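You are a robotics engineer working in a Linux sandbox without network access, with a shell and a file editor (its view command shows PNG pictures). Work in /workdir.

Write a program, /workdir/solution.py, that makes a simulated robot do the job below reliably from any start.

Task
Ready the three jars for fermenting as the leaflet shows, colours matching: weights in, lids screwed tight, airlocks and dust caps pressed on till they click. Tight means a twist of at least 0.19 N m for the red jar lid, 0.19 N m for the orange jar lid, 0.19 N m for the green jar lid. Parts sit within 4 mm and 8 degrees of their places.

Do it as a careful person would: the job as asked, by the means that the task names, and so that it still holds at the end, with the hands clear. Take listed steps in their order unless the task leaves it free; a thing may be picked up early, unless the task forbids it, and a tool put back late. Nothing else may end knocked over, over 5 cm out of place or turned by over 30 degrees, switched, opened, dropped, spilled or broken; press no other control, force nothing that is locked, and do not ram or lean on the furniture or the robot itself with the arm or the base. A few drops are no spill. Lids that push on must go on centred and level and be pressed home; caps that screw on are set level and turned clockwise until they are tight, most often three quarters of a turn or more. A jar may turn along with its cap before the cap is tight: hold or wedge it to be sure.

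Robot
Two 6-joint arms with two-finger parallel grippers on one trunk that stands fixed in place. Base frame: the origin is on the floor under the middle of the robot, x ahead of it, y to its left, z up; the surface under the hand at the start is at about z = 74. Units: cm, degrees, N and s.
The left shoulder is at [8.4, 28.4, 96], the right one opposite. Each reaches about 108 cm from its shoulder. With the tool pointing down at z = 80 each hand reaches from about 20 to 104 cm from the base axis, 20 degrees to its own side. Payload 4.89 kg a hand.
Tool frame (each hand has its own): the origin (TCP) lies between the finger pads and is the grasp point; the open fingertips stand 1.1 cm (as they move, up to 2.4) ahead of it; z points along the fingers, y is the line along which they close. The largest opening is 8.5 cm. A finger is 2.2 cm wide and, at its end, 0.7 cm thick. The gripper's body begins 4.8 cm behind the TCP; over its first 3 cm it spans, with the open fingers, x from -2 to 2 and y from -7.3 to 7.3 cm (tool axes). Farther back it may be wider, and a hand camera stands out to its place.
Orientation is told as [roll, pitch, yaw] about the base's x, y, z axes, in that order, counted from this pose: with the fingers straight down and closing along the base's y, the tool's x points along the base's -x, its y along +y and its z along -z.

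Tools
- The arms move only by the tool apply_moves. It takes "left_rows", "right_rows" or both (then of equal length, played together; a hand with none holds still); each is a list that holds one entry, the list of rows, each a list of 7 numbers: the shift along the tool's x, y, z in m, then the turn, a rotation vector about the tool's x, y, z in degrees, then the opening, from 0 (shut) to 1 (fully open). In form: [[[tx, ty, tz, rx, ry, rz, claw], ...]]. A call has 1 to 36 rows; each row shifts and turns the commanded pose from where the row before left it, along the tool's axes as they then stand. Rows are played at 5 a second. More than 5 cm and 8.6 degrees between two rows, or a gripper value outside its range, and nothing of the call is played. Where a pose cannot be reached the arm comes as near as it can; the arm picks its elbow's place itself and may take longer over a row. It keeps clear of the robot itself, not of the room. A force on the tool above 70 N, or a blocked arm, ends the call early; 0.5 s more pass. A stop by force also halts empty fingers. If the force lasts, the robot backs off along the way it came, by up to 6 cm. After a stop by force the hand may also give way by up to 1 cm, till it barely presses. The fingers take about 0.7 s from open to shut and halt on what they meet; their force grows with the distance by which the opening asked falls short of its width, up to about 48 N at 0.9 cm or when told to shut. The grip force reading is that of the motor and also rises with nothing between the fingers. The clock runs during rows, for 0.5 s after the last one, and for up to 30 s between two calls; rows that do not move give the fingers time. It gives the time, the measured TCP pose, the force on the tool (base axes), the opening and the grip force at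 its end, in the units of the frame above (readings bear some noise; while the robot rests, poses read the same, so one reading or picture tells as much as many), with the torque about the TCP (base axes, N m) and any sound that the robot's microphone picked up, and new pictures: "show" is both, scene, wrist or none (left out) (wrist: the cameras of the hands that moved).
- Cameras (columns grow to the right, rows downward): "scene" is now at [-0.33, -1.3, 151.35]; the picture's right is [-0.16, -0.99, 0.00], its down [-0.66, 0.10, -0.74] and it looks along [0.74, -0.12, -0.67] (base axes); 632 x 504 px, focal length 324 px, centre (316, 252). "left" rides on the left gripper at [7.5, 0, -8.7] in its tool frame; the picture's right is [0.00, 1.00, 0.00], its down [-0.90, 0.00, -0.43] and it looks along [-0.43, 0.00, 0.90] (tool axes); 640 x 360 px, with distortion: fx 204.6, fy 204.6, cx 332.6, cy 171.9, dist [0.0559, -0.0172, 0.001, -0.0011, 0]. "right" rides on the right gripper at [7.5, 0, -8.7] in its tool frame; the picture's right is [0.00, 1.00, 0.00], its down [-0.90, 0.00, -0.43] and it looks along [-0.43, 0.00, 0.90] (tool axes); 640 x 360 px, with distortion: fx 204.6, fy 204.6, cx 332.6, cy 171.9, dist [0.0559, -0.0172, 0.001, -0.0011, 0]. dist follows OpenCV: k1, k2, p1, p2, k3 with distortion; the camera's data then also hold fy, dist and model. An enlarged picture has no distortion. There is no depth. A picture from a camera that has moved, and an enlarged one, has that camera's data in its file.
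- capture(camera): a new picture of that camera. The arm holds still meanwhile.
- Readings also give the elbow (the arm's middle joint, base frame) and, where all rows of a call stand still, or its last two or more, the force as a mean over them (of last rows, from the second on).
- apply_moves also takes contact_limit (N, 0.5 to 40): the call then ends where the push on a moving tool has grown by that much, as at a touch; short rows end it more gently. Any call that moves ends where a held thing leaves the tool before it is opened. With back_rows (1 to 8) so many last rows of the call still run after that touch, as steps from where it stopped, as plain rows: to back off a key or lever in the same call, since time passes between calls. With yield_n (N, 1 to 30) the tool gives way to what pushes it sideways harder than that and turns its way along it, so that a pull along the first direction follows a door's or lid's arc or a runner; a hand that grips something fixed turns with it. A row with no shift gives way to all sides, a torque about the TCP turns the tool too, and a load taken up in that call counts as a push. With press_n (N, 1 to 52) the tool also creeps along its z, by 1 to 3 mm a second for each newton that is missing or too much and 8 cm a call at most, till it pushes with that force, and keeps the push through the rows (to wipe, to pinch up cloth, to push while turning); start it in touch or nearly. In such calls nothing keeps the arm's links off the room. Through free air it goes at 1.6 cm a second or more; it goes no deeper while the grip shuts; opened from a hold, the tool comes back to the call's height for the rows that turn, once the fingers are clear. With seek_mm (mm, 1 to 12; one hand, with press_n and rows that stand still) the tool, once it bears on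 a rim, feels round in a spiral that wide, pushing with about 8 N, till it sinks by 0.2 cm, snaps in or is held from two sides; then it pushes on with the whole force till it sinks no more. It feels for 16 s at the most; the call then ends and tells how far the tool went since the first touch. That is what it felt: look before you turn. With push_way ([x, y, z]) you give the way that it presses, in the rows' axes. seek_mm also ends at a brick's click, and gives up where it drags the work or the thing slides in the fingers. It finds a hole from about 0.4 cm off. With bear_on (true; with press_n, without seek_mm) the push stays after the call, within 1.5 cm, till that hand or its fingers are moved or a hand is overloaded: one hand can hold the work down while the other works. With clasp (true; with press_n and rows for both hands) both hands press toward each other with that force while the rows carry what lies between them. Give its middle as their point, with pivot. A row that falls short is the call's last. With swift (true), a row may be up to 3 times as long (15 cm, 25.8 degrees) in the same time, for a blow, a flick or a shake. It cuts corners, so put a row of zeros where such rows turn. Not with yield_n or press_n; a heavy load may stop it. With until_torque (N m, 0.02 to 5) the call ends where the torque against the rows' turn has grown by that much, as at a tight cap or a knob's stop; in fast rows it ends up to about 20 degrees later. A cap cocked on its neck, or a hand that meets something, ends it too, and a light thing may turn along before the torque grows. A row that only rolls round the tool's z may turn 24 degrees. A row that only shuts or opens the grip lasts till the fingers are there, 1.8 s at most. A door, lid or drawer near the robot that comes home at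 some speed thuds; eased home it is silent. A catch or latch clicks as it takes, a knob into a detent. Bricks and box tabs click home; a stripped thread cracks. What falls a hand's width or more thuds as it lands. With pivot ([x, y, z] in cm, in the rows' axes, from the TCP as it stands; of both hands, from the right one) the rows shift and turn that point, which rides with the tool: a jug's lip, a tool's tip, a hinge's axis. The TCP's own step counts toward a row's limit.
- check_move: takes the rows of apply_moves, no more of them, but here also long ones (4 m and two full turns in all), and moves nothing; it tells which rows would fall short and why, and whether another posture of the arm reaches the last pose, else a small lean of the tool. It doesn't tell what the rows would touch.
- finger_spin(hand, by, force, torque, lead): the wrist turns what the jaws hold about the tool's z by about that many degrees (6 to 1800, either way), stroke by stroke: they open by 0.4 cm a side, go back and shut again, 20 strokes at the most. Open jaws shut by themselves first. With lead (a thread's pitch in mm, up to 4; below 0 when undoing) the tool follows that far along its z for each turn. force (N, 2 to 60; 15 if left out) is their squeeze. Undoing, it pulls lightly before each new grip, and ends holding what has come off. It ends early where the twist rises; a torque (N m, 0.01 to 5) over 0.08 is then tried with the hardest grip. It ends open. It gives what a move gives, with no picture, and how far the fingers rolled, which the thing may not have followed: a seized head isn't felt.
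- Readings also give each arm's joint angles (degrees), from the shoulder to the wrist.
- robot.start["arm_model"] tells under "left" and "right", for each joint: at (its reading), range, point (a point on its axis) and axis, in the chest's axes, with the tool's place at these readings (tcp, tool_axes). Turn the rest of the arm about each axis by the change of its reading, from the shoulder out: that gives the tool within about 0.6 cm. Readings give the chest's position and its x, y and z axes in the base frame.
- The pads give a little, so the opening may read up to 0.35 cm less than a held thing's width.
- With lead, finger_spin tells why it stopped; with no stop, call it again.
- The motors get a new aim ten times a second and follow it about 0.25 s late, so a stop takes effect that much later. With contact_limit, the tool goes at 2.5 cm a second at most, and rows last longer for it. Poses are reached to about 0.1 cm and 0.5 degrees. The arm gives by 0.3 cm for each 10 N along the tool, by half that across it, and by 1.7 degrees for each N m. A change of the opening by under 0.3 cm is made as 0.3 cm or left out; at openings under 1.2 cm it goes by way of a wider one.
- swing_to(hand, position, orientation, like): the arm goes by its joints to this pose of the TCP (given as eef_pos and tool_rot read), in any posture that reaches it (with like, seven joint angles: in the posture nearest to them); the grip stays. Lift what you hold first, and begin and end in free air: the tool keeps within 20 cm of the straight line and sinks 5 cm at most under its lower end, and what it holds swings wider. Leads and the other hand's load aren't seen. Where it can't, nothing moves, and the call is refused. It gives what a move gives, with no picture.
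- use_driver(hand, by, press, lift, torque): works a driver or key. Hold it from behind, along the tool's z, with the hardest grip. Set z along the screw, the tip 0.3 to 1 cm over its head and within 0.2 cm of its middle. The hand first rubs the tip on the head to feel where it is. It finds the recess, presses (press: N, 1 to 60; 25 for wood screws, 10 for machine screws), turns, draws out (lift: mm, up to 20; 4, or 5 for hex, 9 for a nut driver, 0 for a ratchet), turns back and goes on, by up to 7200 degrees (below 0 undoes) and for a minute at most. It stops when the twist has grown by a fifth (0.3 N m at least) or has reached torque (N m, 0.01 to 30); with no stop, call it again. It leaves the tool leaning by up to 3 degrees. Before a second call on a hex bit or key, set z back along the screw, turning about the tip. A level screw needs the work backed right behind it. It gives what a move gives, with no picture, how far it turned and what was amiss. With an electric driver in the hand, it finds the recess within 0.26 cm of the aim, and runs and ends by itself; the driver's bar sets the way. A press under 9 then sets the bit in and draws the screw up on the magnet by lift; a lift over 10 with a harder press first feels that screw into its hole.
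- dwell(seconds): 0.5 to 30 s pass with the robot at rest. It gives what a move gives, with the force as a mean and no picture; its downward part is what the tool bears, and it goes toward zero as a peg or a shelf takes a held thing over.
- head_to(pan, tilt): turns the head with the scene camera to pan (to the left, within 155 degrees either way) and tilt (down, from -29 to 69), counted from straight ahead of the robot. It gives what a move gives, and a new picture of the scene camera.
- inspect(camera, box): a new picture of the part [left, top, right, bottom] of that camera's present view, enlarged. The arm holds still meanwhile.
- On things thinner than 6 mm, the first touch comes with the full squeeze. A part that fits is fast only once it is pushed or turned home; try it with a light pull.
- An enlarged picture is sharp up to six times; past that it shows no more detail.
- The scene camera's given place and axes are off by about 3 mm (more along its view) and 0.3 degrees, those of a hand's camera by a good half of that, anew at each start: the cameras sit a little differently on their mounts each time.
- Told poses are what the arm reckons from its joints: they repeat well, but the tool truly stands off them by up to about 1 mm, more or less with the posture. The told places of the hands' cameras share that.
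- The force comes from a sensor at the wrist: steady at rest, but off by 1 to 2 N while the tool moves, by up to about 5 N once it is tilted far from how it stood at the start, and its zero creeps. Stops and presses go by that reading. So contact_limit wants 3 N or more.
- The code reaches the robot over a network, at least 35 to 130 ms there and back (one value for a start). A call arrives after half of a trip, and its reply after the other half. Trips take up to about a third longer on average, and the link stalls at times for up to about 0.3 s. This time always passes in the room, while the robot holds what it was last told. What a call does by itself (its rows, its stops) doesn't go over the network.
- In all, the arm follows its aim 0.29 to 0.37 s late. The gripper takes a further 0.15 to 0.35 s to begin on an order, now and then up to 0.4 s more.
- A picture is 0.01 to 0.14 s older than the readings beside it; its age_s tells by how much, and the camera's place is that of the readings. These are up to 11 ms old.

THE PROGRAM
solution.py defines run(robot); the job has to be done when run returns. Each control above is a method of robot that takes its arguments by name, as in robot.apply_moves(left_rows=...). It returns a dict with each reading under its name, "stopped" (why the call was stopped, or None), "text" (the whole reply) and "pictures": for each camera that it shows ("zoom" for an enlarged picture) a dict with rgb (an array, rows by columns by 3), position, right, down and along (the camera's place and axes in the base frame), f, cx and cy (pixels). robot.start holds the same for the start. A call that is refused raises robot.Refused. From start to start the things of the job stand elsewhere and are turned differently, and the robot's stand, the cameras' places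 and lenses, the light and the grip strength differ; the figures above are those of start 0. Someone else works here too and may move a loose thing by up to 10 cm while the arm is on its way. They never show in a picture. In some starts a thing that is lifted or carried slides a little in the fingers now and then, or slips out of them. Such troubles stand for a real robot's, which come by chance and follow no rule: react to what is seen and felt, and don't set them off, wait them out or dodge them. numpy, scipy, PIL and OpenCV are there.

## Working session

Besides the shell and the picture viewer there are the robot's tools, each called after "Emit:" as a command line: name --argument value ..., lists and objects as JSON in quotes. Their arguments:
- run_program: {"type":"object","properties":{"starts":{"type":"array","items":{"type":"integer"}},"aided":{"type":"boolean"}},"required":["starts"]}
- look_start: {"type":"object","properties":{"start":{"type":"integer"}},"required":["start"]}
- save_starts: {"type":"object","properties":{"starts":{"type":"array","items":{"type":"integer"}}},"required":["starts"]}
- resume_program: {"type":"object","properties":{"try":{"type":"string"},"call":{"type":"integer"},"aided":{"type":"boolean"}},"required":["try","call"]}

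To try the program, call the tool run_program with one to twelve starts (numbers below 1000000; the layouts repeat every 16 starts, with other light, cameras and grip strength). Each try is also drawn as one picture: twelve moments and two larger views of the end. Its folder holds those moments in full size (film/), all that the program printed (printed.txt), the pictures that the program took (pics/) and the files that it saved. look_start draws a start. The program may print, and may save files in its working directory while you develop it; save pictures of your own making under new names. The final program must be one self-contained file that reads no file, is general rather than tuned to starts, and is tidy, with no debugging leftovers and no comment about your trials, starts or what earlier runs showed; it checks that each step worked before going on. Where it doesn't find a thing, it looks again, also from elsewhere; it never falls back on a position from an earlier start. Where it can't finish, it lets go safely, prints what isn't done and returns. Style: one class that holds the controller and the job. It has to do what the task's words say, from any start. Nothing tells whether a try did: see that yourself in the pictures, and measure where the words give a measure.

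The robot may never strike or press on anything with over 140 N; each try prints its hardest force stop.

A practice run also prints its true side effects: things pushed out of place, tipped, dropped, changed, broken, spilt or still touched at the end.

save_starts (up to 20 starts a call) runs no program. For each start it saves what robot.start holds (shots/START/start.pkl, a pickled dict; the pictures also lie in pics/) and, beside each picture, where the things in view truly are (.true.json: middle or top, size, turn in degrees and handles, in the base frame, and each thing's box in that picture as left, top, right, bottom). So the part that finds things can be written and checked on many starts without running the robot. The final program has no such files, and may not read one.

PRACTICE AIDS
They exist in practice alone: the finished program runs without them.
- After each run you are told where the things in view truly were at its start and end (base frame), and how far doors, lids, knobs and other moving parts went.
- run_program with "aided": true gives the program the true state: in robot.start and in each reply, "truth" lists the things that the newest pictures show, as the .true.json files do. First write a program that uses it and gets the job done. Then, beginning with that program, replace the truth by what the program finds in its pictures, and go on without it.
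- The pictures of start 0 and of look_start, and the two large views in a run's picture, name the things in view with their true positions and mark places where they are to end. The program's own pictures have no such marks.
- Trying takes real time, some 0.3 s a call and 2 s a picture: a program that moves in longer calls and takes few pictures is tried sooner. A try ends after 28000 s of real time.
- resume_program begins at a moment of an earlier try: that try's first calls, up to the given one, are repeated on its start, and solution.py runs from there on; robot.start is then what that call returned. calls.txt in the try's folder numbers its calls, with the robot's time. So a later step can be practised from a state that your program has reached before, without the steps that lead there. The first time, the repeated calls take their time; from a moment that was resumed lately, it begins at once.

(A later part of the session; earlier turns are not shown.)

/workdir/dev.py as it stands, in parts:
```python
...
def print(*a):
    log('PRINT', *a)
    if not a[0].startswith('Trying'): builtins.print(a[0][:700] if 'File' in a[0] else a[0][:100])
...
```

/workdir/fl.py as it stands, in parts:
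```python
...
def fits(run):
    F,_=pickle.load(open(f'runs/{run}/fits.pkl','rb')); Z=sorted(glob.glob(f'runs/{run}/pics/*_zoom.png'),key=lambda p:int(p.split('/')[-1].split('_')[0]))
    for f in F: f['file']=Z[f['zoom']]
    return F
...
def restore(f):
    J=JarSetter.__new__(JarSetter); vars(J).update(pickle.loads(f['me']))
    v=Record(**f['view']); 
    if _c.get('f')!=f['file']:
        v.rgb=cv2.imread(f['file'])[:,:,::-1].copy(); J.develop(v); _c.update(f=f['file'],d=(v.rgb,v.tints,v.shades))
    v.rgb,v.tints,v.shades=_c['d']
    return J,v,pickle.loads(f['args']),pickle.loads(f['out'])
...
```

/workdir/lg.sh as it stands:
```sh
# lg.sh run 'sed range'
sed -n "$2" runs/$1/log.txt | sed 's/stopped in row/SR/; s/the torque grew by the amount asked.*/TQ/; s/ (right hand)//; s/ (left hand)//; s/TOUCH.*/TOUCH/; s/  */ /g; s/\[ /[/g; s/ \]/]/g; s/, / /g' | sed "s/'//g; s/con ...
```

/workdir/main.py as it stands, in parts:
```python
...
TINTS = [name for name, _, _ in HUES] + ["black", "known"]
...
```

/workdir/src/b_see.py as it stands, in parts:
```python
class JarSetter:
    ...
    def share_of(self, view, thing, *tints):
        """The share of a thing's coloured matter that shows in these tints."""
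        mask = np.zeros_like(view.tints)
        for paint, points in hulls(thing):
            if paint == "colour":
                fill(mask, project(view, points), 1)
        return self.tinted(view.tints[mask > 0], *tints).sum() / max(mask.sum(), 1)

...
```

Emit:
run_program --starts '[29,30,31,41,42,43,33,36]' --aided true

```text
start 29: the program ran to its end; ended at 1700 s after 916 calls; force stops 0; side effects: none; picture: runs/016_start29/film.png
truly, at the start (base frame, cm): jar holder middle [87.0, -15.0, 75.4], turned -90.0 degrees; radish jar middle [94.8, 16.1, 79.2], turned 21.0 degrees; pickling weight middle [71.7, -2.9, 75.1], turned -136.0 degrees; carrot jar middle [72.3, 20.4, 79.2], turned -8.0 degrees; pickling weight middle [82.3, 5.8, 75.1], turned -87.0 degrees; bean jar middle [85.9, 14.6, 79.2], turned -124.0 degrees; pickling weight middle [74.0, 32.2, 75.1], turned 16.0 degrees; red jar lid middle [90.3, -57.1, 74.9], turned -5.0 degrees; red airlock middle [105.8, -53.9, 75.6], turned 169.0 degrees; red dust cap middle [67.7, -32.2, 74.7], turned 180.0 degrees; orange jar lid middle [75.7, -30.6, 74.9], turned 119.0 degrees; orange airlock middle [70.3, -41.0, 75.6], turned 84.0 degrees; orange dust cap middle [77.1, -16.3, 74.7], turned 75.0 degrees; green jar lid middle [82.3, -45.3, 74.9], turned -27.0 degrees; green airlock middle [96.4, -18.1, 75.6], turned -44.0 degrees; green dust cap middle [68.7, -10.9, 74.7], turned 159.0 degrees
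truly, at the end (base frame, cm): jar holder middle [87.1, -15.0, 75.4], turned -90.0 degrees; radish jar middle [87.3, -6.3, 80.0], turned -97.0 degrees; pickling weight middle [87.2, -23.4, 83.5], turned -152.0 degrees; carrot jar middle [87.2, -14.9, 80.0], turned -22.0 degrees; pickling weight middle [87.3, -14.9, 83.5], turned -100.0 degrees; bean jar middle [87.2, -23.3, 80.0], turned -110.0 degrees; pickling weight middle [87.4, -6.4, 83.5], turned -133.0 degrees; red jar lid middle [87.3, -6.3, 85.0], turned 23.0 degrees; red airlock middle [87.3, -6.3, 88.5], turned -173.0 degrees; red dust cap middle [80.6, 6.8, 74.7], turned -34.0 degrees; orange jar lid middle [87.2, -14.9, 85.0], turned 69.0 degrees; orange airlock middle [87.2, -14.9, 88.5], turned 180.0 degrees; orange dust cap middle [87.2, -14.9, 91.7], turned 45.0 degrees; green jar lid middle [87.2, -23.3, 85.0], turned -168.0 degrees; green airlock middle [87.2, -23.3, 88.5], turned -172.0 degrees; green dust cap middle [87.2, -23.3, 91.7], turned 157.0 degrees
DROP red cap 80 [80. 20. 74.]
Giving up: the work makes no headway. Not done: red cap.
real 2132s cpu 49s mishaps 5 slips 0 {'red': 'jwla', 'orange': 'jwlac', 'green': 'jwlac'}

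start 30: the program ran to its end; ended at 1393 s after 745 calls; force stops 0; side effects: none; picture: runs/016_start30/film.png
truly, at the start (base frame, cm): jar holder middle [88.6, -24.0, 75.4], turned -89.0 degrees; radish jar middle [73.6, 10.5, 79.2], turned 37.0 degrees; pickling weight middle [97.8, -35.4, 75.1], turned -64.0 degrees; carrot jar middle [84.3, 2.6, 79.2], turned -136.0 degrees; pickling weight middle [66.9, -9.6, 75.1], turned -75.0 degrees; bean jar middle [76.7, -14.9, 79.2], turned -19.0 degrees; pickling weight middle [93.5, -2.2, 75.1], turned -93.0 degrees; red jar lid middle [67.1, -73.7, 74.9], turned 93.0 degrees; red airlock middle [82.1, -61.3, 75.6], turned -175.0 degrees; red dust cap middle [98.9, -12.0, 74.7], turned 82.0 degrees; orange jar lid middle [82.0, -52.4, 74.9], turned 109.0 degrees; orange airlock middle [67.7, -50.9, 75.6], turned 134.0 degrees; orange dust cap middle [69.4, -38.0, 74.7], turned 127.0 degrees; green jar lid middle [72.1, -63.6, 74.9], turned 1.0 degrees; green airlock middle [68.2, -23.7, 75.6], turned 170.0 degrees; green dust cap middle [68.1, -30.2, 74.7], turned 60.0 degrees
truly, at the end (base frame, cm): jar holder middle [88.7, -24.0, 75.4], turned -89.0 degrees; radish jar middle [88.7, -15.4, 80.0], turned 5.0 degrees; pickling weight middle [88.7, -15.4, 83.5], turned 174.0 degrees; carrot jar middle [88.9, -24.1, 80.0], turned 151.0 degrees; pickling weight middle [89.0, -32.3, 83.5], turned -94.0 degrees; bean jar middle [88.9, -32.3, 80.0], turned -96.0 degrees; pickling weight middle [88.9, -24.2, 83.5], turned -107.0 degrees; red jar lid middle [85.3, 9.8, 74.9], turned -87.0 degrees; red airlock middle [82.1, -61.3, 75.6], turned -175.0 degrees; red dust cap middle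 [77.6, -7.5, 74.7], turned 67.0 degrees; orange jar lid middle [88.9, -24.1, 85.0], turned 86.0 degrees; orange airlock middle [67.7, -50.9, 75.6], turned 134.0 degrees; orange dust cap middle [69.4, -38.0, 74.7], turned 127.0 degrees; green jar lid middle [88.9, -32.3, 85.0], turned -147.0 degrees; green airlock middle [68.2, -23.7, 75.6], turned 170.0 degrees; green dust cap middle [68.1, -30.2, 74.7], turned 60.0 degrees
DROP red lid 80 [82.5 20.  74. ]
Giving up: the work makes no headway. Not done: red lid, red cap, orange cap, green cap, red airlock
real 1682s cpu 44s mishaps 4 slips 0 {'red': 'jw', 'orange': 'jwl', 'green': 'jwl'}

start 31: the program ran to its end; ended at 760 s after 388 calls; force stops 0; side effects: none; picture: runs/016_start31/film.png
truly, at the start (base frame, cm): jar holder middle [87.0, 5.0, 75.4], turned -90.0 degrees; radish jar middle [82.5, 24.4, 79.2], turned 129.0 degrees; pickling weight middle [68.2, 33.2, 75.1], turned 17.0 degrees; carrot jar middle [92.7, 33.8, 79.2], turned -39.0 degrees; pickling weight middle [71.8, 13.1, 75.1], turned -44.0 degrees; bean jar middle [96.3, 17.6, 79.2], turned -180.0 degrees; pickling weight middle [75.4, 34.1, 75.1], turned 146.0 degrees; red jar lid middle [78.0, -27.9, 74.9], turned -27.0 degrees; red airlock middle [72.7, -15.2, 75.6], turned -124.0 degrees; red dust cap middle [71.2, 21.3, 74.7], turned 2.0 degrees; orange jar lid middle [78.0, -0.4, 74.9], turned -174.0 degrees; orange airlock middle [95.5, -5.9, 75.6], turned -57.0 degrees; orange dust cap middle [72.0, -36.2, 74.7], turned -141.0 degrees; green jar lid middle [68.0, -24.3, 74.9], turned 14.0 degrees; green airlock middle [79.0, -40.1, 75.6], turned -87.0 degrees; green dust cap middle [69.1, 0.7, 74.7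], turned -3.0 degrees
truly, at the end (base frame, cm): jar holder middle [86.6, 5.0, 75.4], turned -96.0 degrees; radish jar middle [87.7, 13.5, 80.0], turned -19.0 degrees; pickling weight middle [87.6, 13.6, 83.5], turned 18.0 degrees; carrot jar middle [86.7, 5.1, 80.0], turned -132.0 degrees; pickling weight middle [85.6, -3.2, 83.5], turned -152.0 degrees; bean jar middle [85.7, -3.2, 80.0], turned 146.0 degrees; pickling weight middle [86.8, 5.0, 83.5], turned -89.0 degrees; red jar lid middle [87.7, 13.5, 85.0], turned -96.0 degrees; red airlock middle [87.7, 13.5, 88.5], turned 180.0 degrees; red dust cap middle [87.7, 13.5, 91.7], turned 76.0 degrees; orange jar lid middle [86.7, 5.1, 85.0], turned 168.0 degrees; orange airlock middle [86.7, 5.1, 88.5], turned 175.0 degrees; orange dust cap middle [86.7, 5.1, 91.7], turned 84.0 degrees; green jar lid middle [85.7, -3.2, 85.0], turned 167.0 degrees; green airlock middle [85.7, -3.2, 88.5], turned -179.0 degrees; green dust cap middle [85.7, -3.2, 91.7], turned -107.0 degrees
DROP orange jar 20 [102.5  50.   74. ]
real 949s cpu 27s mishaps 3 slips 0 {'red': 'jwlac', 'orange': 'jwlac', 'green': 'jwlac'}

start 41: the program ran to its end; ended at 1609 s after 903 calls; force stops 0; side effects: none; picture: runs/016_start41/film.png
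truly, at the start (base frame, cm): jar holder middle [83.2, -23.9, 75.4], turned -86.0 degrees; radish jar middle [102.5, 5.3, 79.2], turned -95.0 degrees; pickling weight middle [70.2, -1.6, 75.1], turned 61.0 degrees; carrot jar middle [79.7, 9.2, 79.2], turned 86.0 degrees; pickling weight middle [70.0, -21.3, 75.1], turned -16.0 degrees; bean jar middle [92.3, -0.6, 79.2], turned -157.0 degrees; pickling weight middle [83.4, 18.0, 75.1], turned -20.0 degrees; red jar lid middle [82.6, -56.4, 74.9], turned -176.0 degrees; red airlock middle [104.5, -45.3, 75.6], turned -143.0 degrees; red dust cap middle [76.8, -5.5, 74.7], turned -176.0 degrees; orange jar lid middle [80.3, -69.3, 74.9], turned 137.0 degrees; orange airlock middle [72.6, -34.1, 75.6], turned 95.0 degrees; orange dust cap middle [97.6, -37.5, 74.7], turned 69.0 degrees; green jar lid middle [69.9, -43.9, 74.9], turned -28.0 degrees; green airlock middle [95.1, -23.7, 75.6], turned 83.0 degrees; green dust cap middle [65.9, -28.5, 74.7], turned -177.0 degrees
truly, at the end (base frame, cm): jar holder middle [83.2, -23.8, 75.4], turned -86.0 degrees; radish jar middle [82.7, -15.2, 80.0], turned -174.0 degrees; pickling weight middle [83.4, -23.7, 83.5], turned 24.0 degrees; carrot jar middle [83.4, -23.7, 80.0], turned 48.0 degrees; pickling weight middle [84.0, -32.4, 83.5], turned -37.0 degrees; bean jar middle [84.0, -32.3, 80.0], turned 92.0 degrees; pickling weight middle [82.7, -15.2, 83.5], turned -45.0 degrees; red jar lid middle [82.7, -15.2, 85.0], turned 116.0 degrees; red airlock middle [82.7, -15.2, 88.5], turned -179.0 degrees; red dust cap middle [79.2, 0.5, 74.7], turned 128.0 degrees; orange jar lid middle [83.4, -23.7, 85.0], turned -20.0 degrees; orange airlock middle [83.4,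 -23.7, 88.5], turned -163.0 degrees; orange dust cap middle [83.4, -23.7, 91.7], turned 53.0 degrees; green jar lid middle [84.0, -32.3, 85.0], turned 157.0 degrees; green airlock middle [84.0, -32.3, 88.5], turned 171.0 degrees; green dust cap middle [84.0, -32.3, 91.7], turned -177.0 degrees
DROP red cap 80 [80. 20. 74.]
Giving up: the work makes no headway. Not done: red cap.
real 2059s cpu 49s mishaps 4 slips 0 {'red': 'jwla', 'orange': 'jwlac', 'green': 'jwlac'}

start 42: the program ran to its end; ended at 1752 s after 929 calls; force stops 0; side effects: none; picture: runs/016_start42/film.png
truly, at the start (base frame, cm): jar holder middle [85.6, -4.4, 75.4], turned -89.0 degrees; radish jar middle [81.5, 31.9, 79.2], turned 137.0 degrees; pickling weight middle [66.7, -1.7, 75.1], turned 55.0 degrees; carrot jar middle [70.6, 19.7, 79.2], turned 125.0 degrees; pickling weight middle [100.0, 25.3, 75.1], turned -119.0 degrees; bean jar middle [86.3, 19.6, 79.2], turned -73.0 degrees; pickling weight middle [66.4, 8.5, 75.1], turned -94.0 degrees; red jar lid middle [70.8, -48.8, 74.9], turned -91.0 degrees; red airlock middle [81.4, -26.3, 75.6], turned 110.0 degrees; red dust cap middle [66.5, -12.4, 74.7], turned -152.0 degrees; orange jar lid middle [97.6, 2.6, 74.9], turned 111.0 degrees; orange airlock middle [68.0, -31.6, 75.6], turned 170.0 degrees; orange dust cap middle [69.3, -22.7, 74.7], turned -103.0 degrees; green jar lid middle [79.1, -41.4, 74.9], turned 176.0 degrees; green airlock middle [75.8, -6.1, 75.6], turned -9.0 degrees; green dust cap middle [94.7, -17.5, 74.7], turned -133.0 degrees
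truly, at the end (base frame, cm): jar holder middle [85.7, -4.4, 75.4], turned -89.0 degrees; radish jar middle [85.7, 4.0, 80.0], turned 138.0 degrees; pickling weight middle [86.1, -12.7, 83.5], turned 44.0 degrees; carrot jar middle [85.9, -4.3, 80.0], turned 58.0 degrees; pickling weight middle [85.8, -4.1, 83.5], turned 173.0 degrees; bean jar middle [86.1, -12.8, 80.0], turned -69.0 degrees; pickling weight middle [85.8, 4.0, 83.5], turned -79.0 degrees; red jar lid middle [85.7, 4.0, 85.0], turned 167.0 degrees; red airlock middle [85.7, 4.0, 88.5], turned 179.0 degrees; red dust cap middle [82.9, 19.4, 74.7], turned 15.0 degrees; orange jar lid middle [85.9, -4.3, 85.0], turned 33.0 degrees; orange airlock middle [85.9, -4.3, 88.5], turned -179.0 degrees; orange dust cap middle [85.9, -4.3, 91.7], turned 152.0 degrees; green jar lid middle [86.1, -12.8, 85.0], turned 37.0 degrees; green airlock middle [86.1, -12.8, 88.5], turned -171.0 degrees; green dust cap middle [86.1, -12.8, 91.7], turned 175.0 degrees
DROP red cap 45 [80. 35. 74.]
Giving up: the work makes no headway. Not done: red cap.
real 2182s cpu 51s mishaps 4 slips 0 {'red': 'jwla', 'orange': 'jwlac', 'green': 'jwlac'}

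start 43: the program ran to its end; ended at 680 s after 339 calls; force stops 0; side effects: none; picture: runs/016_start43/film.png
truly, at the start (base frame, cm): jar holder middle [89.7, -0.7, 75.4], turned -129.0 degrees; radish jar middle [66.7, 18.2, 79.2], turned -73.0 degrees; pickling weight middle [72.2, 7.1, 75.1], turned -92.0 degrees; carrot jar middle [74.8, 36.8, 79.2], turned -101.0 degrees; pickling weight middle [82.9, 24.2, 75.1], turned 2.0 degrees; bean jar middle [96.4, 26.1, 79.2], turned -108.0 degrees; pickling weight middle [94.3, 43.2, 75.1], turned 22.0 degrees; red jar lid middle [79.7, -27.9, 74.9], turned -114.0 degrees; red airlock middle [72.3, -44.5, 75.6], turned 75.0 degrees; red dust cap middle [80.9, 16.9, 74.7], turned -87.0 degrees; orange jar lid middle [103.4, -35.8, 74.9], turned -120.0 degrees; orange airlock middle [92.3, -32.2, 78.1], turned -85.0 degrees; orange dust cap middle [80.1, -40.9, 74.7], turned 157.0 degrees; green jar lid middle [72.0, -54.2, 74.9], turned 158.0 degrees; green airlock middle [91.1, -49.3, 75.6], turned 122.0 degrees; green dust cap middle [70.4, -19.9, 74.7], turned -39.0 degrees
truly, at the end (base frame, cm): jar holder middle [84.3, 0.7, 75.4], turned -118.0 degrees; radish jar middle [88.4, 8.3, 80.0], turned -4.0 degrees; pickling weight middle [80.5, -6.8, 83.5], turned -108.0 degrees; carrot jar middle [84.5, 0.8, 80.0], turned -108.0 degrees; pickling weight middle [88.4, 8.3, 83.5], turned 76.0 degrees; bean jar middle [80.5, -6.8, 80.0], turned 130.0 degrees; pickling weight middle [84.5, 0.8, 83.5], turned 60.0 degrees; red jar lid middle [88.4, 8.3, 85.0], turned 26.0 degrees; red airlock middle [88.4, 8.3, 88.5], turned 150.0 degrees; red dust cap middle [88.4, 8.3,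 91.7], turned -86.0 degrees; orange jar lid middle [84.5, 0.8, 85.0], turned 89.0 degrees; orange airlock middle [84.5, 0.8, 88.5], turned -86.0 degrees; orange dust cap middle [84.5, 0.8, 91.7], turned 157.0 degrees; green jar lid middle [80.5, -6.8, 85.0], turned 137.0 degrees; green airlock middle [80.5, -6.8, 88.5], turned 180.0 degrees; green dust cap middle [80.6, -6.8, 91.7], turned -39.0 degrees
DROP red jar 20 [80. 40. 74.]
real 831s cpu 19s mishaps 3 slips 0 {'red': 'jwlac', 'orange': 'jwlac', 'green': 'jwlac'}

start 33: the program ran to its end; ended at 740 s after 374 calls; force stops 0; side effects: none; picture: runs/016_start33/film.png
truly, at the start (base frame, cm): jar holder middle [86.8, -10.7, 75.4], turned -92.0 degrees; radish jar middle [74.9, 28.3, 79.2], turned -21.0 degrees; pickling weight middle [80.8, 11.6, 75.1], turned 167.0 degrees; carrot jar middle [84.2, 41.2, 79.2], turned 0.0 degrees; pickling weight middle [98.1, -1.8, 75.1], turned 79.0 degrees; bean jar middle [75.5, -9.7, 79.2], turned -163.0 degrees; pickling weight middle [98.2, 6.0, 75.1], turned -2.0 degrees; red jar lid middle [98.5, -39.7, 74.9], turned -157.0 degrees; red airlock middle [73.8, -33.0, 75.6], turned -70.0 degrees; red dust cap middle [71.6, -1.2, 74.7], turned -143.0 degrees; orange jar lid middle [99.2, -11.6, 74.9], turned -67.0 degrees; orange airlock middle [82.3, -54.2, 75.6], turned -179.0 degrees; orange dust cap middle [82.8, -37.1, 74.7], turned 63.0 degrees; green jar lid middle [68.2, -21.5, 74.9], turned -41.0 degrees; green airlock middle [75.5, -56.8, 75.6], turned -73.0 degrees; green dust cap middle [78.4, 1.4, 74.7], turned -169.0 degrees
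truly, at the end (base frame, cm): jar holder middle [85.9, -12.2, 75.4], turned -92.0 degrees; radish jar middle [86.4, -3.8, 80.0], turned 24.0 degrees; pickling weight middle [85.8, -20.6, 83.5], turned 165.0 degrees; carrot jar middle [86.0, -12.1, 80.0], turned 105.0 degrees; pickling weight middle [86.4, -3.8, 83.5], turned -20.0 degrees; bean jar middle [85.7, -20.5, 80.0], turned -164.0 degrees; pickling weight middle [86.0, -12.1, 83.5], turned 19.0 degrees; red jar lid middle [86.4, -3.8, 85.0], turned 144.0 degrees; red airlock middle [86.4, -3.8, 88.5], turned 180.0 degrees; red dust cap middle [86.4, -3.8, 91.7], turned -143.0 degrees; orange jar lid middle [86.0, -12.1, 85.0], turned -143.0 degrees; orange airlock middle [86.0, -12.1, 88.5], turned 180.0 degrees; orange dust cap middle [86.0, -12.1, 91.7], turned 2.0 degrees; green jar lid middle [85.7, -20.5, 85.0], turned 172.0 degrees; green airlock middle [85.7, -20.5, 88.5], turned 180.0 degrees; green dust cap middle [85.7, -20.5, 91.7], turned -168.0 degrees
DROP red jar 20 [102.5  27.5  74. ]
real 895s cpu 23s mishaps 2 slips 0 {'red': 'jwlac', 'orange': 'jwlac', 'green': 'jwlac'}

start 36: the program ran to its end; ended at 1630 s after 876 calls; force stops 0; side effects: none; picture: runs/016_start36/film.png
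truly, at the start (base frame, cm): jar holder middle [87.8, -12.9, 75.4], turned 102.0 degrees; radish jar middle [87.0, 10.5, 79.2], turned 140.0 degrees; pickling weight middle [70.2, -11.0, 75.1], turned -144.0 degrees; carrot jar middle [93.6, 33.5, 79.2], turned 8.0 degrees; pickling weight middle [68.1, 2.1, 75.1], turned 22.0 degrees; bean jar middle [77.8, 30.1, 79.2], turned 74.0 degrees; pickling weight middle [69.1, 20.9, 75.1], turned -96.0 degrees; red jar lid middle [71.4, -48.3, 74.9], turned 122.0 degrees; red airlock middle [99.3, -41.7, 75.6], turned -133.0 degrees; red dust cap middle [70.4, -17.9, 74.7], turned 167.0 degrees; orange jar lid middle [70.2, -35.2, 74.9], turned -35.0 degrees; orange airlock middle [91.9, -58.2, 75.6], turned 145.0 degrees; orange dust cap middle [66.9, -27.1, 74.7], turned -88.0 degrees; green jar lid middle [82.5, -54.1, 74.9], turned 102.0 degrees; green airlock middle [96.6, -49.6, 75.6], turned -14.0 degrees; green dust cap middle [81.3, -35.0, 74.7], turned 2.0 degrees
truly, at the end (base frame, cm): jar holder middle [87.8, -12.8, 75.4], turned 101.0 degrees; radish jar middle [89.7, -21.0, 80.0], turned 91.0 degrees; pickling weight middle [86.3, -4.3, 83.5], turned 103.0 degrees; carrot jar middle [88.0, -12.8, 80.0], turned -78.0 degrees; pickling weight middle [89.7, -21.0, 83.5], turned -30.0 degrees; bean jar middle [86.3, -4.3, 80.0], turned 21.0 degrees; pickling weight middle [88.0, -12.7, 83.5], turned -153.0 degrees; red jar lid middle [89.7, -21.0, 85.0], turned -26.0 degrees; red airlock middle [89.7, -21.0, 88.5], turned 180.0 degrees; red dust cap middle [89.7, -21.0, 91.7], turned 95.0 degrees; orange jar lid middle [88.0, -12.8, 85.0], turned -150.0 degrees; orange airlock middle [88.0, -12.8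, 88.5], turned 179.0 degrees; orange dust cap middle [83.5, 8.3, 74.7], turned -107.0 degrees; green jar lid middle [86.3, -4.3, 85.0], turned 84.0 degrees; green airlock middle [86.3, -4.3, 88.5], turned -177.0 degrees; green dust cap middle [86.3, -4.3, 91.7], turned -103.0 degrees
DROP orange cap 45 [80. 30. 74.]
Giving up: the work makes no headway. Not done: orange cap.
real 2083s cpu 44s mishaps 3 slips 0 {'red': 'jwlac', 'orange': 'jwla', 'green': 'jwlac'}
```

```bash
cd /workdir; n=$(grep -n "DROP" runs/016_start29/log.txt | head -1 | cut -d: -f1); grep -n "TAKE red cap" runs/016_start29/log.txt | head -5; m=$(grep -n "TAKE red cap" runs/016_start29/log.txt | sed -n 3p | cut -d: -f1); ./lg.sh 016_start29 "$m,$((m+50))p" 170
```

```text
456:TAKE red cap [ 67.5  -32.29  74.7 ] right [ 68.65 -32.6   76.34 -15.   -45.  ] open 6.7 cost 4.7 direct False
510:TAKE red cap [77.44 20.49 74.7 ] left [ 78.12  21.68  75.96  60.   -60.  ] open 6.7 cost 13.8 direct False
536:TAKE red cap [83.85 15.2  74.7 ] left [ 84.21  16.52  75.96  75.   -60.  ] open 6.7 cost 13.9 direct False
577:TAKE red cap [82.57 12.65 74.7 ] left [ 82.93  13.98  75.96  75.   -60.  ] open 6.7 cost 13.9 direct False
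612:TAKE red cap [83.19  8.37 74.7 ] left [ 83.54   9.69  75.96  75.   -60.  ] open 6.7 cost 13.9 direct False
TAKE red cap [83.85 15.2 74.7] left [84.21 16.52 75.96 75. -60.] open 6.7 cost 13.9 direct False
 #371 t724.4 travel l n9 [84.19 16.55 80.13 75.21 -60.1] F [-0.5 0.2 -0.8] M [-0.05 0.04 0.06] w 6.72 0.1 
 fit192 z91 refind red cap q0.72 d[0.04 -0.02 0.05] err [-0. -0.02 0.05] tilt 180.0/180 
 fit193 z91 refind red cap q0.72 d[0.04 -0.02 0.05] err [-0. -0.02 0.05] tilt 180.0/180 
 #373 t725.5 glide l n1 [84.28 16.43 79.22 74.61 -60.1] F [-0.8 0.2 -0.3] M [-0.01 0.0 0.09] w 6.72 0.1 
 #374 t727.8 glide l n8 [84.25 16.56 75.87 75.21 -60.1] F [-0.5 -0.6 -0.4] M [0.04 0.03 0.03] w 6.72 0.0 {cl: 5} 
 fit194 z92 refind red cap q0.75 d[-0.01 -0.01 0.08] err [-0.01 -0.03 0.08] tilt 180.0/180 
 fit195 z92 refind red cap q0.74 d[-0.01 -0.01 0.08] err [-0.01 -0.03 0.08] tilt 180.0/180 
 #376 t730.4 grip l n4 [84.28 16.61 76.11 75.29 -60.2] F [-0.3 0.6 3.4] M [0.0 0.07 0.07] w 3.85 49.6 
 #377 t731.9 glide l n4 [84.15 16.51 80.1 75.3 -60.1] F [-1.1 0.1 -1.0] M [-0.07 0.0 0.11] w 3.85 49.9 
ASIDE red cap
 #378 t737.0 travel l n21 [78.52 9.14 81.16 29.86 45.] F [-1.0 0.5 -0.6] M [0.05 -0.22 -0.13] w 3.85 49.2 
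 fit196 z93 check_load red cap q0.63 d[-0.05 -0.03 -0.05] err [-0. -0.02 0.04] tilt 74.8/75 prior err [0.04 0.01 0.09] tilt 74.8/75
 fit197 z93 check_load red cap q0.65 d[-0.11 -0.06 -0.04] err [-0.07 -0.05 0.05] tilt 73.9/75 prior err [0.04 0.01 0.09] tilt 74.8/75
 fit198 z93 check_load red cap q0.64 d[-0.11 -0.07 -0.04] err [-0.07 -0.06 0.05] tilt 73.9/75 prior err [0.04 0.01 0.09] tilt 74.8/75
 #380 t739.4 glide l n7 [78.52 9.16 77.92 29.78 45.3] F [-1.4 0.7 -0.2] M [0.01 -0.24 -0.16] w 3.85 49.0 {cl: 4} 
 #381 t741.8 glide l n15 [78.42 9.05 77.23 29.86 45.] F [-1.1 0.2 -0.4] M [0.08 -0.28 -0.11] w 3.85 49.1 {cl: 3} SR 9: TOUCH
 #382 t743.7 grip l n4 [78.42 9.05 77.24 29.86 45.] F [-1.5 0.3 -0.6] M [0.08 -0.3 -0.12] w 5.04 0.1 
 #383 t745.2 glide l n4 [78.44 9.13 81.8 29.76 44.9] F [-1.3 -0.2 -0.7] M [0.14 -0.28 -0.09] w 5.04 0.2 
 #384 t748.6 travel l n13 [82.68 12.64 86.74 45.45 -29.8] F [-1.0 0.1 -0.1] M [-0.03 -0.08 0.06] w 8.5 0.0 
 fit199 z94 search red cap q0.00 d[0. 0. 0.] err [6.67 -27.83 1.25] tilt 90.0/180 
 fit200 z94 search red cap q0.00 d[0. 0. 0.] err [6.67 -27.83 1.25] tilt 90.0/180 
 fit201 z94 search red cap q0.00 d[0. 0. 0.] err [6.67 -27.83 1.25] tilt 90.0/180 
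 fit202 z94 search red cap q0.00 d[0. 0. 0.] err [6.67 -27.83 1.25] tilt 90.0/180 
 fit203 z94 search red cap q0.00 d[0. 0. 0.] err [6.67 -27.83 1.25] tilt 90.0/180 
 fit204 z94 search red cap q0.00 d[0. 0. 0.] err [6.67 -27.83 1.25] tilt 90.0/180 
 fit205 z94 search red cap q0.98 d[0.01 -0. 0.07] err [-0.03 -0.05 0.07] tilt 0.0/180 
 fit206 z94 search red cap q0.98 d[-0.01 -0.02 0.56] err [-0.04 -0.07 0.56] tilt 1.4/180 
 fit207 z94 search red cap q0.96 d[0.01 0. 0.02] err [-0.03 -0.05 0.02] tilt 180.0/180 
 fit208 z94 search red cap q0.97 d[0.03 0.02 0.08] err [-0.01 -0.03 0.08] tilt 175.6/180 
 fit209 z94 search red cap q0.00 d[0. 0. 0.] err [8.81 -28.26 0.] tilt 0.0/180 
 fit210 z94 search red cap q0.00 d[0. 0. 0.] err [8.81 -28.26 0.] tilt 0.0/180 
 fit211 z94 search red cap q0.00 d[0. 0. 0.] err [8.81 -28.26 0.] tilt 180.0/180 
 fit212 z94 search red cap q0.00 d[0. 0. 0.] err [8.81 -28.26 0.] tilt 180.0/180 
 fit213 z94 search red cap q0.00 d[0. 0. 0.] err [5.58 -26.6 1.25] tilt 90.0/180 
 fit214 z94 search red cap q0.00 d[0. 0. 0.] err [5.58 -26.6 1.25] tilt 90.0/180 
 fit215 z94 search red cap q0.00 d[0. 0. 0.] err [5.68 -26.48 1.25] tilt 90.0/180 
 fit216 z94 search red cap q0.00 d[0. 0. 0.] err [5.68 -26.48 1.25] tilt 90.0/180 
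 fit217 z94 search red cap q0.00 d[0. 0. 0.] err [5.68 -26.48 1.25] tilt 90.0/180 
 fit218 z94 search red cap q0.00 d[0. 0. 0.] err [5.68 -26.48 1.25] tilt 90.0/180 
ADVANCE cap call 385
TAKE red cap [82.57 12.65 74.7] left [82.93 13.98 75.96 75. -60.] open 6.7 cost 13.9 direct False
 #386 t751.6 travel l n9 [82.89 13.97 80.09 74.79 -60.] F [-0.5 0.4 -0.1] M [0.02 0.01 0.06] w 6.72 0.1 
 fit219 z95 refind red cap q0.72 d[-0.01 0.01 0.05] err [-0.04 -0.04 0.05] tilt 180.0/180 
 fit220 z95 refind red cap q0.71 d[-0.01 0.01 0.05] err [-0.04 -0.04 0.05] tilt 180.0/180 
 #388 t752.8 glide l n1 [82.87 13.98 79.18 75.2 -60.] F [-1.2 -0.4 -0.2] M [0.04 -0.03 0.12] w 6.72 0.0 
 #389 t755.2 glide l n8 [82.98 13.99 75.89 74.71 -60.] F [-1.2 0.1 -0.5] M [-0.02 -0.03 0.13] w 6.72 0.1 {cl: 5} 
 fit221 z96 refind red cap q0.78 d[0.01 0. 0.06] err [-0.03 -0.04 0.06] tilt 180.0/180 
 fit222 z96 refind red cap q0.77 d[0.01 0. 0.06] err [-0.03 -0.04 0.06] tilt 180.0/180 
 #391 t757.5 grip l n4 [83.04 14.02 76.13 74.79 -60.1] F [-2.7 0.0 4.7] M [-0.07 0.04 0.08] w 3.88 50.5 
 #392 t759.0 glide l n4 [82.96 13.92 80.14 74.89 -60.1] F [-1.1 0.3 -1.0] M [-0.1 -0.01 0.11] w 3.88 50.4 
```

```bash
cd /workdir && for r in 29 30 31 41 42 43 33 36; do echo "== $r"; grep PRINT runs/016_start$r/log.txt | cut -c1-120; done
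```

```text
== 29
PRINT Trying again: the second weight doesn't lie as the grasp was planned.
PRINT Trying again: the red airlock doesn't lie as the grasp was planned.
PRINT DROP red cap 80 [80. 20. 74.]
PRINT Trying again: dropped.
PRINT Giving up: the work makes no headway. Not done: red cap.
== 30
PRINT Trying again: the green jar doesn't lie as the grasp was planned.
PRINT DROP red lid 80 [82.5 20.  74. ]
PRINT Trying again: dropped.
PRINT Giving up: the work makes no headway. Not done: red lid, red cap, orange cap, green cap, red airlock, orange airlo
== 31
PRINT DROP orange jar 20 [102.5  50.   74. ]
PRINT Trying again: dropped.
PRINT Trying again: the orange airlock doesn't lie as the grasp was planned.
== 41
PRINT Trying again: the red jar doesn't lie as the grasp was planned.
PRINT DROP red cap 80 [80. 20. 74.]
PRINT Trying again: dropped.
PRINT Giving up: the work makes no headway. Not done: red cap.
== 42
PRINT DROP red cap 45 [80. 35. 74.]
PRINT Trying again: dropped.
PRINT Trying again: the green cap doesn't lie as the grasp was planned.
PRINT Giving up: the work makes no headway. Not done: red cap.
== 43
PRINT DROP red jar 20 [80. 40. 74.]
PRINT Trying again: dropped.
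PRINT Trying again: the orange lid doesn't sit in its place.
== 33
PRINT DROP red jar 20 [102.5  27.5  74. ]
PRINT Trying again: dropped.
== 36
PRINT DROP orange cap 45 [80. 30. 74.]
PRINT Trying again: dropped.
PRINT Giving up: the work makes no headway. Not done: orange cap.
```

```bash
cd /workdir && for r in 42 36; do n=$(grep -n "DROP" runs/016_start$r/log.txt | head -1 | cut -d: -f1); ./lg.sh 016_start$r "$((n-4)),$((n+60))p" 170 | grep -v "q0.00" | head -34; echo; done
```

```text
 #347 t684.8 travel r n23 [78.81 33.82 79.45 44.94 45.] F [-0.8 -1.2 -1.3] M [0.17 -0.13 0.07] w 3.88 40.2 
 #348 t686.3 glide r n2 [78.79 33.81 77.36 44.94 45.] F [-0.9 -1.4 -0.9] M [0.18 -0.11 0.08] w 3.88 40.1 {cl: 5} 
 #349 t688.2 grip r n4 [78.79 33.81 77.36 44.94 45.] F [-1.0 -1.2 -1.0] M [0.16 -0.13 0.06] w 6.36 0.1 
 #350 t690.1 glide r n6 [78.8 33.81 84.35 44.94 44.9] F [-0.8 -1.1 -1.3] M [0.16 -0.13 0.03] w 6.36 0.0 
PRINT DROP red cap 45 [80. 35. 74.]
PRINT Trying again: dropped.
 #351 t696.6 travel r n29 [48.06 -57.98 108.11 0.2 0.5] F [-0.3 -0.4 -0.5] M [0.06 -0.02 0.01] w 6.36 0.0 
 #355 t700.9 travel l n15 [82.6 31.99 85.24 -0.25 -30.] F [-0.5 0.3 -0.3] M [-0.08 -0.03 0.01] w 8.52 0.1 
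 fit153 z78 search red cap q0.98 d[-0.11 -0. 0.1] err [0.01 0. 0.1] tilt 0.0/180 
 fit154 z78 search red cap q0.98 d[-0.08 0. 0.69] err [0.04 0. 0.69] tilt 1.3/180 
 fit155 z78 search red cap q0.88 d[-0.14 -0.01 0.03] err [-0.02 -0.01 0.03] tilt 180.0/180 
 fit156 z78 search red cap q0.93 d[-0.2 -0.01 0.09] err [-0.08 -0.01 0.09] tilt 173.2/180 
ADVANCE cap call 356
TAKE green cap [75.03 -15.03 74.7] right [75.03 -15.03 76.58 -30. 0.] open 6.7 cost 3.8 direct True
 #357 t704.9 travel l n15 [48. 54.01 108.05 0.1 -0.2] F [0.6 0.5 -0.1] M [-0.06 0.08 -0.02] w 8.52 0.1 
 #358 t709.2 travel r n18 [75.05 -15. 80.74 -30.2 -0.2] F [-0.4 -0.1 0.1] M [0.02 -0.05 0.02] w 6.68 0.1 
 fit157 z79 refind green cap q0.02 d[-0.03 0. 0.01] err [6.21 -3.93 0.01] tilt 0.0/0 
 fit158 z79 refind green cap q0.02 d[0.03 0.07 -0.] err [3.96 -4.34 -0.] tilt 0.0/0 
 fit159 z80 search green cap q0.97 d[-0.02 -0.03 0.01] err [0.04 -0.04 0.01] tilt 0.0/0 
 fit160 z81 refind green cap q0.97 d[-0. 0.03 0.03] err [0.04 -0.01 0.03] tilt 0.0/0 
 fit161 z81 refind green cap q0.97 d[-0. 0.03 0.03] err [0.04 -0.02 0.03] tilt 0.0/0 
PRINT Trying again: the green cap doesnt lie as the grasp was planned.
ADVANCE cap call 362
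TAKE green cap [68.84 -11.12 74.7] right [68.84 -11.12 76.58 -0. 0.] open 6.7 cost 3.6 direct True
 #363 t713.9 travel r n7 [68.84 -11.17 80.86 0.1 0.3] F [-0.3 -0.6 -0.4] M [0.1 -0.04 0.01] w 6.68 0.0 
 fit162 z82 refind green cap q0.91 d[-0.01 -0.01 0.04] err [0.03 -0.03 0.04] tilt 0.0/0 
 fit163 z82 refind green cap q0.89 d[-0.01 -0.01 0.03] err [0.03 -0.03 0.03] tilt 0.0/0 
 #365 t714.9 glide r n1 [68.87 -11.15 79.74 0.1 -0.2] F [-0.4 -0.2 -0.1] M [0.02 -0.03 0.03] w 6.68 0.0 
 #366 t717.2 glide r n8 [68.87 -11.17 76.6 0.1 -0.2] F [-0.6 -0.9 0.1] M [0.11 -0.08 0.02] w 6.68 0.0 {cl: 5} 
 fit164 z83 refind green cap q0.93 d[0.03 -0.02 -0.] err [0.06 -0.04 -0.] tilt 0.0/0 
 fit165 z83 refind green cap q0.93 d[0.03 -0.01 -0.] err [0.06 -0.04 -0.] tilt 0.0/0 
 #368 t719.2 grip r n4 [68.87 -11.16 76.6 0.1 0.] F [-0.3 -0.7 0.6] M [0.11 -0.03 0.02] w 3.88 40.3 
 #369 t720.8 glide r n4 [68.83 -11.17 80.88 0.1 0.] F [-0.2 -0.1 0.0] M [0.01 -0.02 0.0] w 3.88 40.8 
MOUNT green cap green

 #290 t566.1 travel r n24 [78.76 29.09 79.09 29.56 45.1] F [2.9 0.2 -2.4] M [0.1 0.08 0.14] w 3.89 48.0 
 #291 t567.5 glide r n2 [78.59 29.19 77.4 30.06 45.1] F [3.2 0.3 -2.7] M [0.11 0.08 0.15] w 3.89 48.3 {cl: 5} 
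 #292 t569.6 grip r n4 [78.59 29.19 77.37 30.06 45.] F [3.1 0.2 -2.2] M [0.1 0.12 0.15] w 6.44 0.2 
 #293 t571.6 glide r n6 [78.58 29.21 84.35 30.04 44.7] F [2.8 0.0 -2.6] M [0.14 0.05 0.13] w 6.44 0.0 
PRINT DROP orange cap 45 [80. 30. 74.]
PRINT Trying again: dropped.
 #294 t577.7 travel r n27 [48.26 -58.19 107.85 0.1 0.5] F [0.5 -0.1 -0.1] M [0.01 0.09 -0.01] w 6.44 0.1 
 #298 t582.0 travel l n15 [81.09 29.39 85.37 -0.2 -30.] F [-1.4 0.9 3.0] M [-0.13 -0.41 0.08] w 8.51 0.0 
 fit144 z73 search orange cap q0.99 d[0.04 0.04 0.08] err [-0.03 0.05 0.08] tilt 0.0/180 
 fit145 z73 search orange cap q0.99 d[0.05 0.04 0.45] err [-0.02 0.04 0.45] tilt 0.8/180 
 fit146 z73 search orange cap q0.87 d[-0.01 0.05 0.02] err [-0.08 0.05 0.02] tilt 180.0/180 
 fit147 z73 search orange cap q0.95 d[-0.03 0.04 0.13] err [-0.11 0.05 0.13] tilt 174.9/180 
ADVANCE cap call 299
TAKE green cap [81.23 -34.84 74.7] right [81.23 -34.84 76.58 -0. 0.] open 6.7 cost 4.1 direct True
 #300 t586.1 travel l n15 [47.95 53.96 107.93 0.1 -0.1] F [-0.2 -0.7 0.9] M [0.12 -0.01 0.02] w 8.51 0.0 
 #301 t590.0 travel r n16 [81.07 -34.65 80.64 0.1 -0.1] F [-0.2 -0.1 0.2] M [0.01 -0.03 0.0] w 6.76 0.2 
 fit148 z74 refind green cap q0.88 d[0.09 -0.17 -0.01] err [0.02 -0.01 -0.01] tilt 0.0/0 
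 fit149 z74 refind green cap q0.88 d[0.08 -0.02 -0.01] err [0.02 -0.01 -0.01] tilt 0.0/0 
 #303 t591.1 glide r n1 [81.31 -35.05 79.79 0.1 -0.1] F [0.2 0.1 0.1] M [-0.03 0.02 -0.02] w 6.76 0.1 
 #304 t593.4 glide r n8 [81.34 -35.06 76.57 0.1 -0.1] F [0.0 -0.2 0.2] M [0.03 0.01 -0.01] w 6.76 0.0 {cl: 5} 
 fit150 z75 refind green cap q0.94 d[0.02 0.01 -0.02] err [0.03 -0. -0.02] tilt 0.0/0 
 fit151 z75 refind green cap q0.94 d[0.02 0.01 -0.02] err [0.03 -0. -0.02] tilt 0.0/0 
 #306 t595.9 grip r n4 [81.34 -35.06 76.58 0.1 -0.1] F [0.4 -0.2 0.2] M [0.02 0.06 0.0] w 3.89 48.1 
 #307 t597.4 glide r n4 [81.3 -35.06 80.77 0.1 -0.1] F [0.1 -0.1 -0.1] M [0.02 0.01 -0.01] w 3.89 47.4 
MOUNT green cap green
 #308 t602.4 travel r n21 [85.62 -7.15 96.53 -105. 0.2] F [0.2 -0.2 0.1] M [0.04 0.02 -0.02] w 3.89 47.8 
 fit152 z76 check_load green cap q0.76 d[-0.01 -0.03 -0.07] err [0.01 0.02 -0.12] tilt 0.3/0 prior err [0.02 0.05 -0.05] tilt 0.3/0
 fit153 z76 check_load green cap q0.78 d[-0.02 -0.04 -0.09] err [0.01 0.01 -0.14] tilt 0.1/0 prior err [0.02 0.05 -0.05] tilt 0.3/0
 fit154 z76 check_load green cap q0.75 d[-0.01 -0.04 -0.09] err [0.01 0.01 -0.14] tilt 0.1/0 prior err [0.02 0.05 -0.05] tilt 0.3/0
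 fit155 z76 find_seat green airlock q0.75 d[-0.04 0.04 -0.02] err [0.07 -0.01 -0.07] tilt 0.0/0 
 #310 t604.1 glide r n4 [86.26 -4.3 95.26 -105. -0.3] F [0.3 -0.5 -0.3] M [0.07 0.02 0.0] w 3.89 47.5 
 #311 t607.0 insert r n12 [86.25 -4.32 93.67 -105.1 -0.3] F [0.5 -0.1 1.2] M [-0.01 0.05 0.0] w 3.89 47.6 {cl: 3.5} SR 11: TOUCH
 #312 t608.5 press r n4 [86.28 -4.3 93.63 -105.1 -0.5] F [-0.2 -0.4 16.9] M [-0.02 0.12 -0.01] w 3.89 48.7 {press_n: 17} 
 #313 t610.0 press r n4 [86.29 -4.31 93.54 -105. -0.5] F [-0.7 -0.5 20.5] M [-0.03 0.21 0.05] w 3.89 48.4 {press_n: 22} heard: snap
```

```bash
cd /workdir && n=$(grep -n "doesn't sit" runs/016_start43/log.txt | head -1 | cut -d: -f1); ./lg.sh 016_start43 "$((n-22)),$((n+22))p" 170 | grep -v "q0.00"
```

```text
ADVANCE lid call 201
 #202 t413.9 travel r n6 [84.24 0.79 89.33 14.9 -0.] F [-0.4 -0.4 -0.3] M [0.06 -0.1 0.02] w 7.12 0.1 
 #203 t416.2 roll r n8 [84.23 0.79 89.32 -173.7 0.1] F [-0.4 -0.3 -0.3] M [0.03 -0.06 0.03] w 7.12 0.1 
 #204 t418.3 glide r n7 [84.33 0.7 86.41 -173.8 0.3] F [0.0 -0.5 0.3] M [0.08 -0.02 0.03] w 7.12 0.1 {cl: 5} 
 #205 t420.5 grip r n4 [84.32 0.66 86.46 -173.8 0.3] F [-0.1 1.1 0.8] M [0.16 -0.05 0.04] w 5.71 43.2 
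 #206 t425.8 roll r n19 [84.38 0.65 86.11 -108.8 -0.] F [1.5 0.7 11.3] M [-0.05 0.06 0.06] w 5.71 43.5 {press_n: 12 until_torque: 0.12} 
 #207 t428.2 grip r n4 [84.39 0.65 86.12 -108.9 -0.] F [0.2 0.1 -0.1] M [-0.02 0.02 0.02] w 7.25 0.1 
 #208 t431.5 roll r n13 [84.32 0.68 85.42 -174. 0.4] F [-0.5 0.1 -0.1] M [0.0 -0.06 0.03] w 7.25 0.1 
 #209 t432.9 glide r n3 [84.29 0.67 86.34 -174.1 -0.1] F [0.1 -0.3 -0.3] M [0.04 0.01 0.03] w 7.25 0.0 {cl: 5} 
 #210 t434.8 grip r n4 [84.3 0.65 86.34 -174.1 -0.1] F [-0.1 -0.4 -0.7] M [0.01 -0.02 0.03] w 5.8 43.5 
 #211 t438.2 roll r n19 [84.27 0.75 86.2 31.6 0.4] F [-0.2 -0.1 1.1] M [0.02 0.06 -0.02] w 5.8 43.8 {press_n: 12 until_torque: 0.12} SR 12: TQ
 #212 t445.1 roll r n19 [84.46 0.76 85.61 -3.49 1.] F [0.2 0.1 19.5] M [0.03 -0.02 0.23] w 5.71 39.6 {press_n: 23 until_torque: 0.33} 
 #213 t447.5 grip r n4 [84.45 0.79 85.52 -3.49 1.] F [-0.5 -0.2 0.3] M [0.02 -0.08 0.03] w 7.2 0.0 
 #214 t450.0 roll r n9 [84.36 0.74 84.45 -174. -0.4] F [0.7 -0.6 -0.2] M [0.1 0.08 0.02] w 7.2 0.0 
 #215 t451.8 glide r n5 [84.26 0.74 86.3 -174.2 0.1] F [0.4 0.0 -0.2] M [-0.02 0.04 0.02] w 7.2 0.0 {cl: 5} 
 #216 t453.9 grip r n4 [84.26 0.75 86.3 -174.2 0.1] F [-0.3 0.3 -0.1] M [-0.03 -0.09 0.02] w 5.8 43.6 
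 #217 t455.1 roll r n19 [84.25 0.75 86.3 -197.5 -0.1] F [-0.8 -0.8 0.1] M [-0.08 -0.05 -0.02] w 5.8 44.0 {press_n: 12 until_torque: 0.12} SR 4: TQ
 #218 t459.1 roll r n19 [84.37 0.87 85.67 -213.29 -0.6] F [-0.2 0.7 2.4] M [-0.12 -0.02 -0.03] w 5.71 39.6 {press_n: 25 until_torque: 0.32} SR 11: TQ
 #219 t460.7 roll r n9 [84.45 0.87 85.66 -217.99 -0.8] F [-2.3 -0.4 3.0] M [-0.02 -0.08 -0.03] w 5.71 40.1 {press_n: 25 until_torque: 0.33} SR 4: TQ
 #220 t462.6 grip r n4 [84.44 0.88 85.57 -217.49 -0.9] F [-0.5 -0.1 0.0] M [0.0 -0.09 0.03] w 7.2 0.0 
 #221 t464.0 glide r n3 [84.46 0.9 89.1 -217.4 -0.7] F [-0.1 0.1 -0.9] M [-0.02 -0.02 0.01] w 7.2 0.1 
 fit101 z52 find_seated orange lid q0.83 d[0.22 0.01 -0.21] err [0.04 0.08 -0.01] tilt 0.0/0 
PRINT Trying again: the orange lid doesnt sit in its place.
 #223 t470.3 travel r n27 [47.62 -57.87 107.74 -0.3 0.3] F [0.2 0.0 -0.2] M [-0.01 -0.01 0.03] w 7.2 0.1 
 #227 t476.0 travel r n21 [85.44 -3.48 90.45 -74.8 -29.8] F [0.4 0.8 -0.5] M [-0.1 0.06 0.1] w 8.48 0.1 
 fit110 z56 search orange lid q0.25 d[-0.05 0.28 0.] err [-0.18 3.8 -8.1] tilt 90.0/0 
 fit111 z56 search orange lid q0.29 d[-0.11 -0.73 1.66] err [-0.24 2.79 -6.44] tilt 75.6/0 
 fit112 z56 search orange lid q0.20 d[0.04 0.45 0.01] err [-0.09 4.01 -8.09] tilt 90.0/0 
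 fit113 z56 search orange lid q0.30 d[-0.05 -0.96 2.06] err [-0.18 2.6 -6.04] tilt 73.7/0 
 fit114 z56 search orange lid q0.24 d[-0.31 0.19 -0.01] err [-0.73 3.67 -8.11] tilt 90.0/0 
 fit115 z56 search orange lid q0.30 d[0.05 -0.98 2.29] err [-0.37 2.5 -5.81] tilt 73.3/0 
 fit116 z56 search orange lid q0.22 d[-0.04 0.37 0.01] err [-0.36 3.99 -8.09] tilt 90.0/0 
 fit117 z56 search orange lid q0.29 d[-0.05 -1.08 2.16] err [-0.37 2.55 -5.94] tilt 73.4/0 
 fit118 z56 search orange lid q0.24 d[-0.26 0.9 0.02] err [-1.08 4.12 -8.08] tilt 90.0/0 
 fit119 z56 search orange lid q0.30 d[0.25 -0.83 2.43] err [-0.57 2.39 -5.67] tilt 72.2/0 
 fit120 z56 search orange lid q0.19 d[-0.1 0.44 0.01] err [-0.54 4.51 -8.09] tilt 90.0/0 
 fit121 z56 search orange lid q0.19 d[0.15 -0.15 2.87] err [-0.29 3.92 -5.23] tilt 112.3/0 
```

```bash
cd /workdir && cat > t17.py <<'E'
import sys
from fl import *
PAL={'table':(128,95,72),'glass':(160,150,140),'white':(255,255,255),'wood':(90,140,180),'red':(0,0,255),'orange':(0,130,255),'green':(0,200,0),'pale red':(150,150,255),'pale orange':(150,200,255),'pale green':(150,255,150),'black':(0,0,0),'known':(60,60,60)}
ims=[]
for a in sys.argv[1:]:
    run,i=a.split(':'); J,v,args,out=restore(fits(run)[int(i)])
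    print({t:round(J.share_of(v,out,t),2) for t in TINTS if J.share_of(v,out,t)>.02},J.balance)
    ims.append(cv2.resize(np.hstack([v.rgb[:,:,::-1],np.uint8([PAL[n] for n in TINTS])[v.tints]]),(1280,360)))
cv2.imwrite('v/a.png',np.vstack(ims))
E
python t17.py 016_start43:101
```

```text
{'wood': np.float64(0.62), 'orange': np.float64(0.25), 'pale orange': np.float64(0.03), 'black': np.float64(0.1)} {'left': array([0.91, 0.91, 0.93], dtype=float32), 'right': array([0.72, 0.71, 0.74], dtype=float32), 'scene': array([0.73, 0.73, 0.76], dtype=float32)}
```

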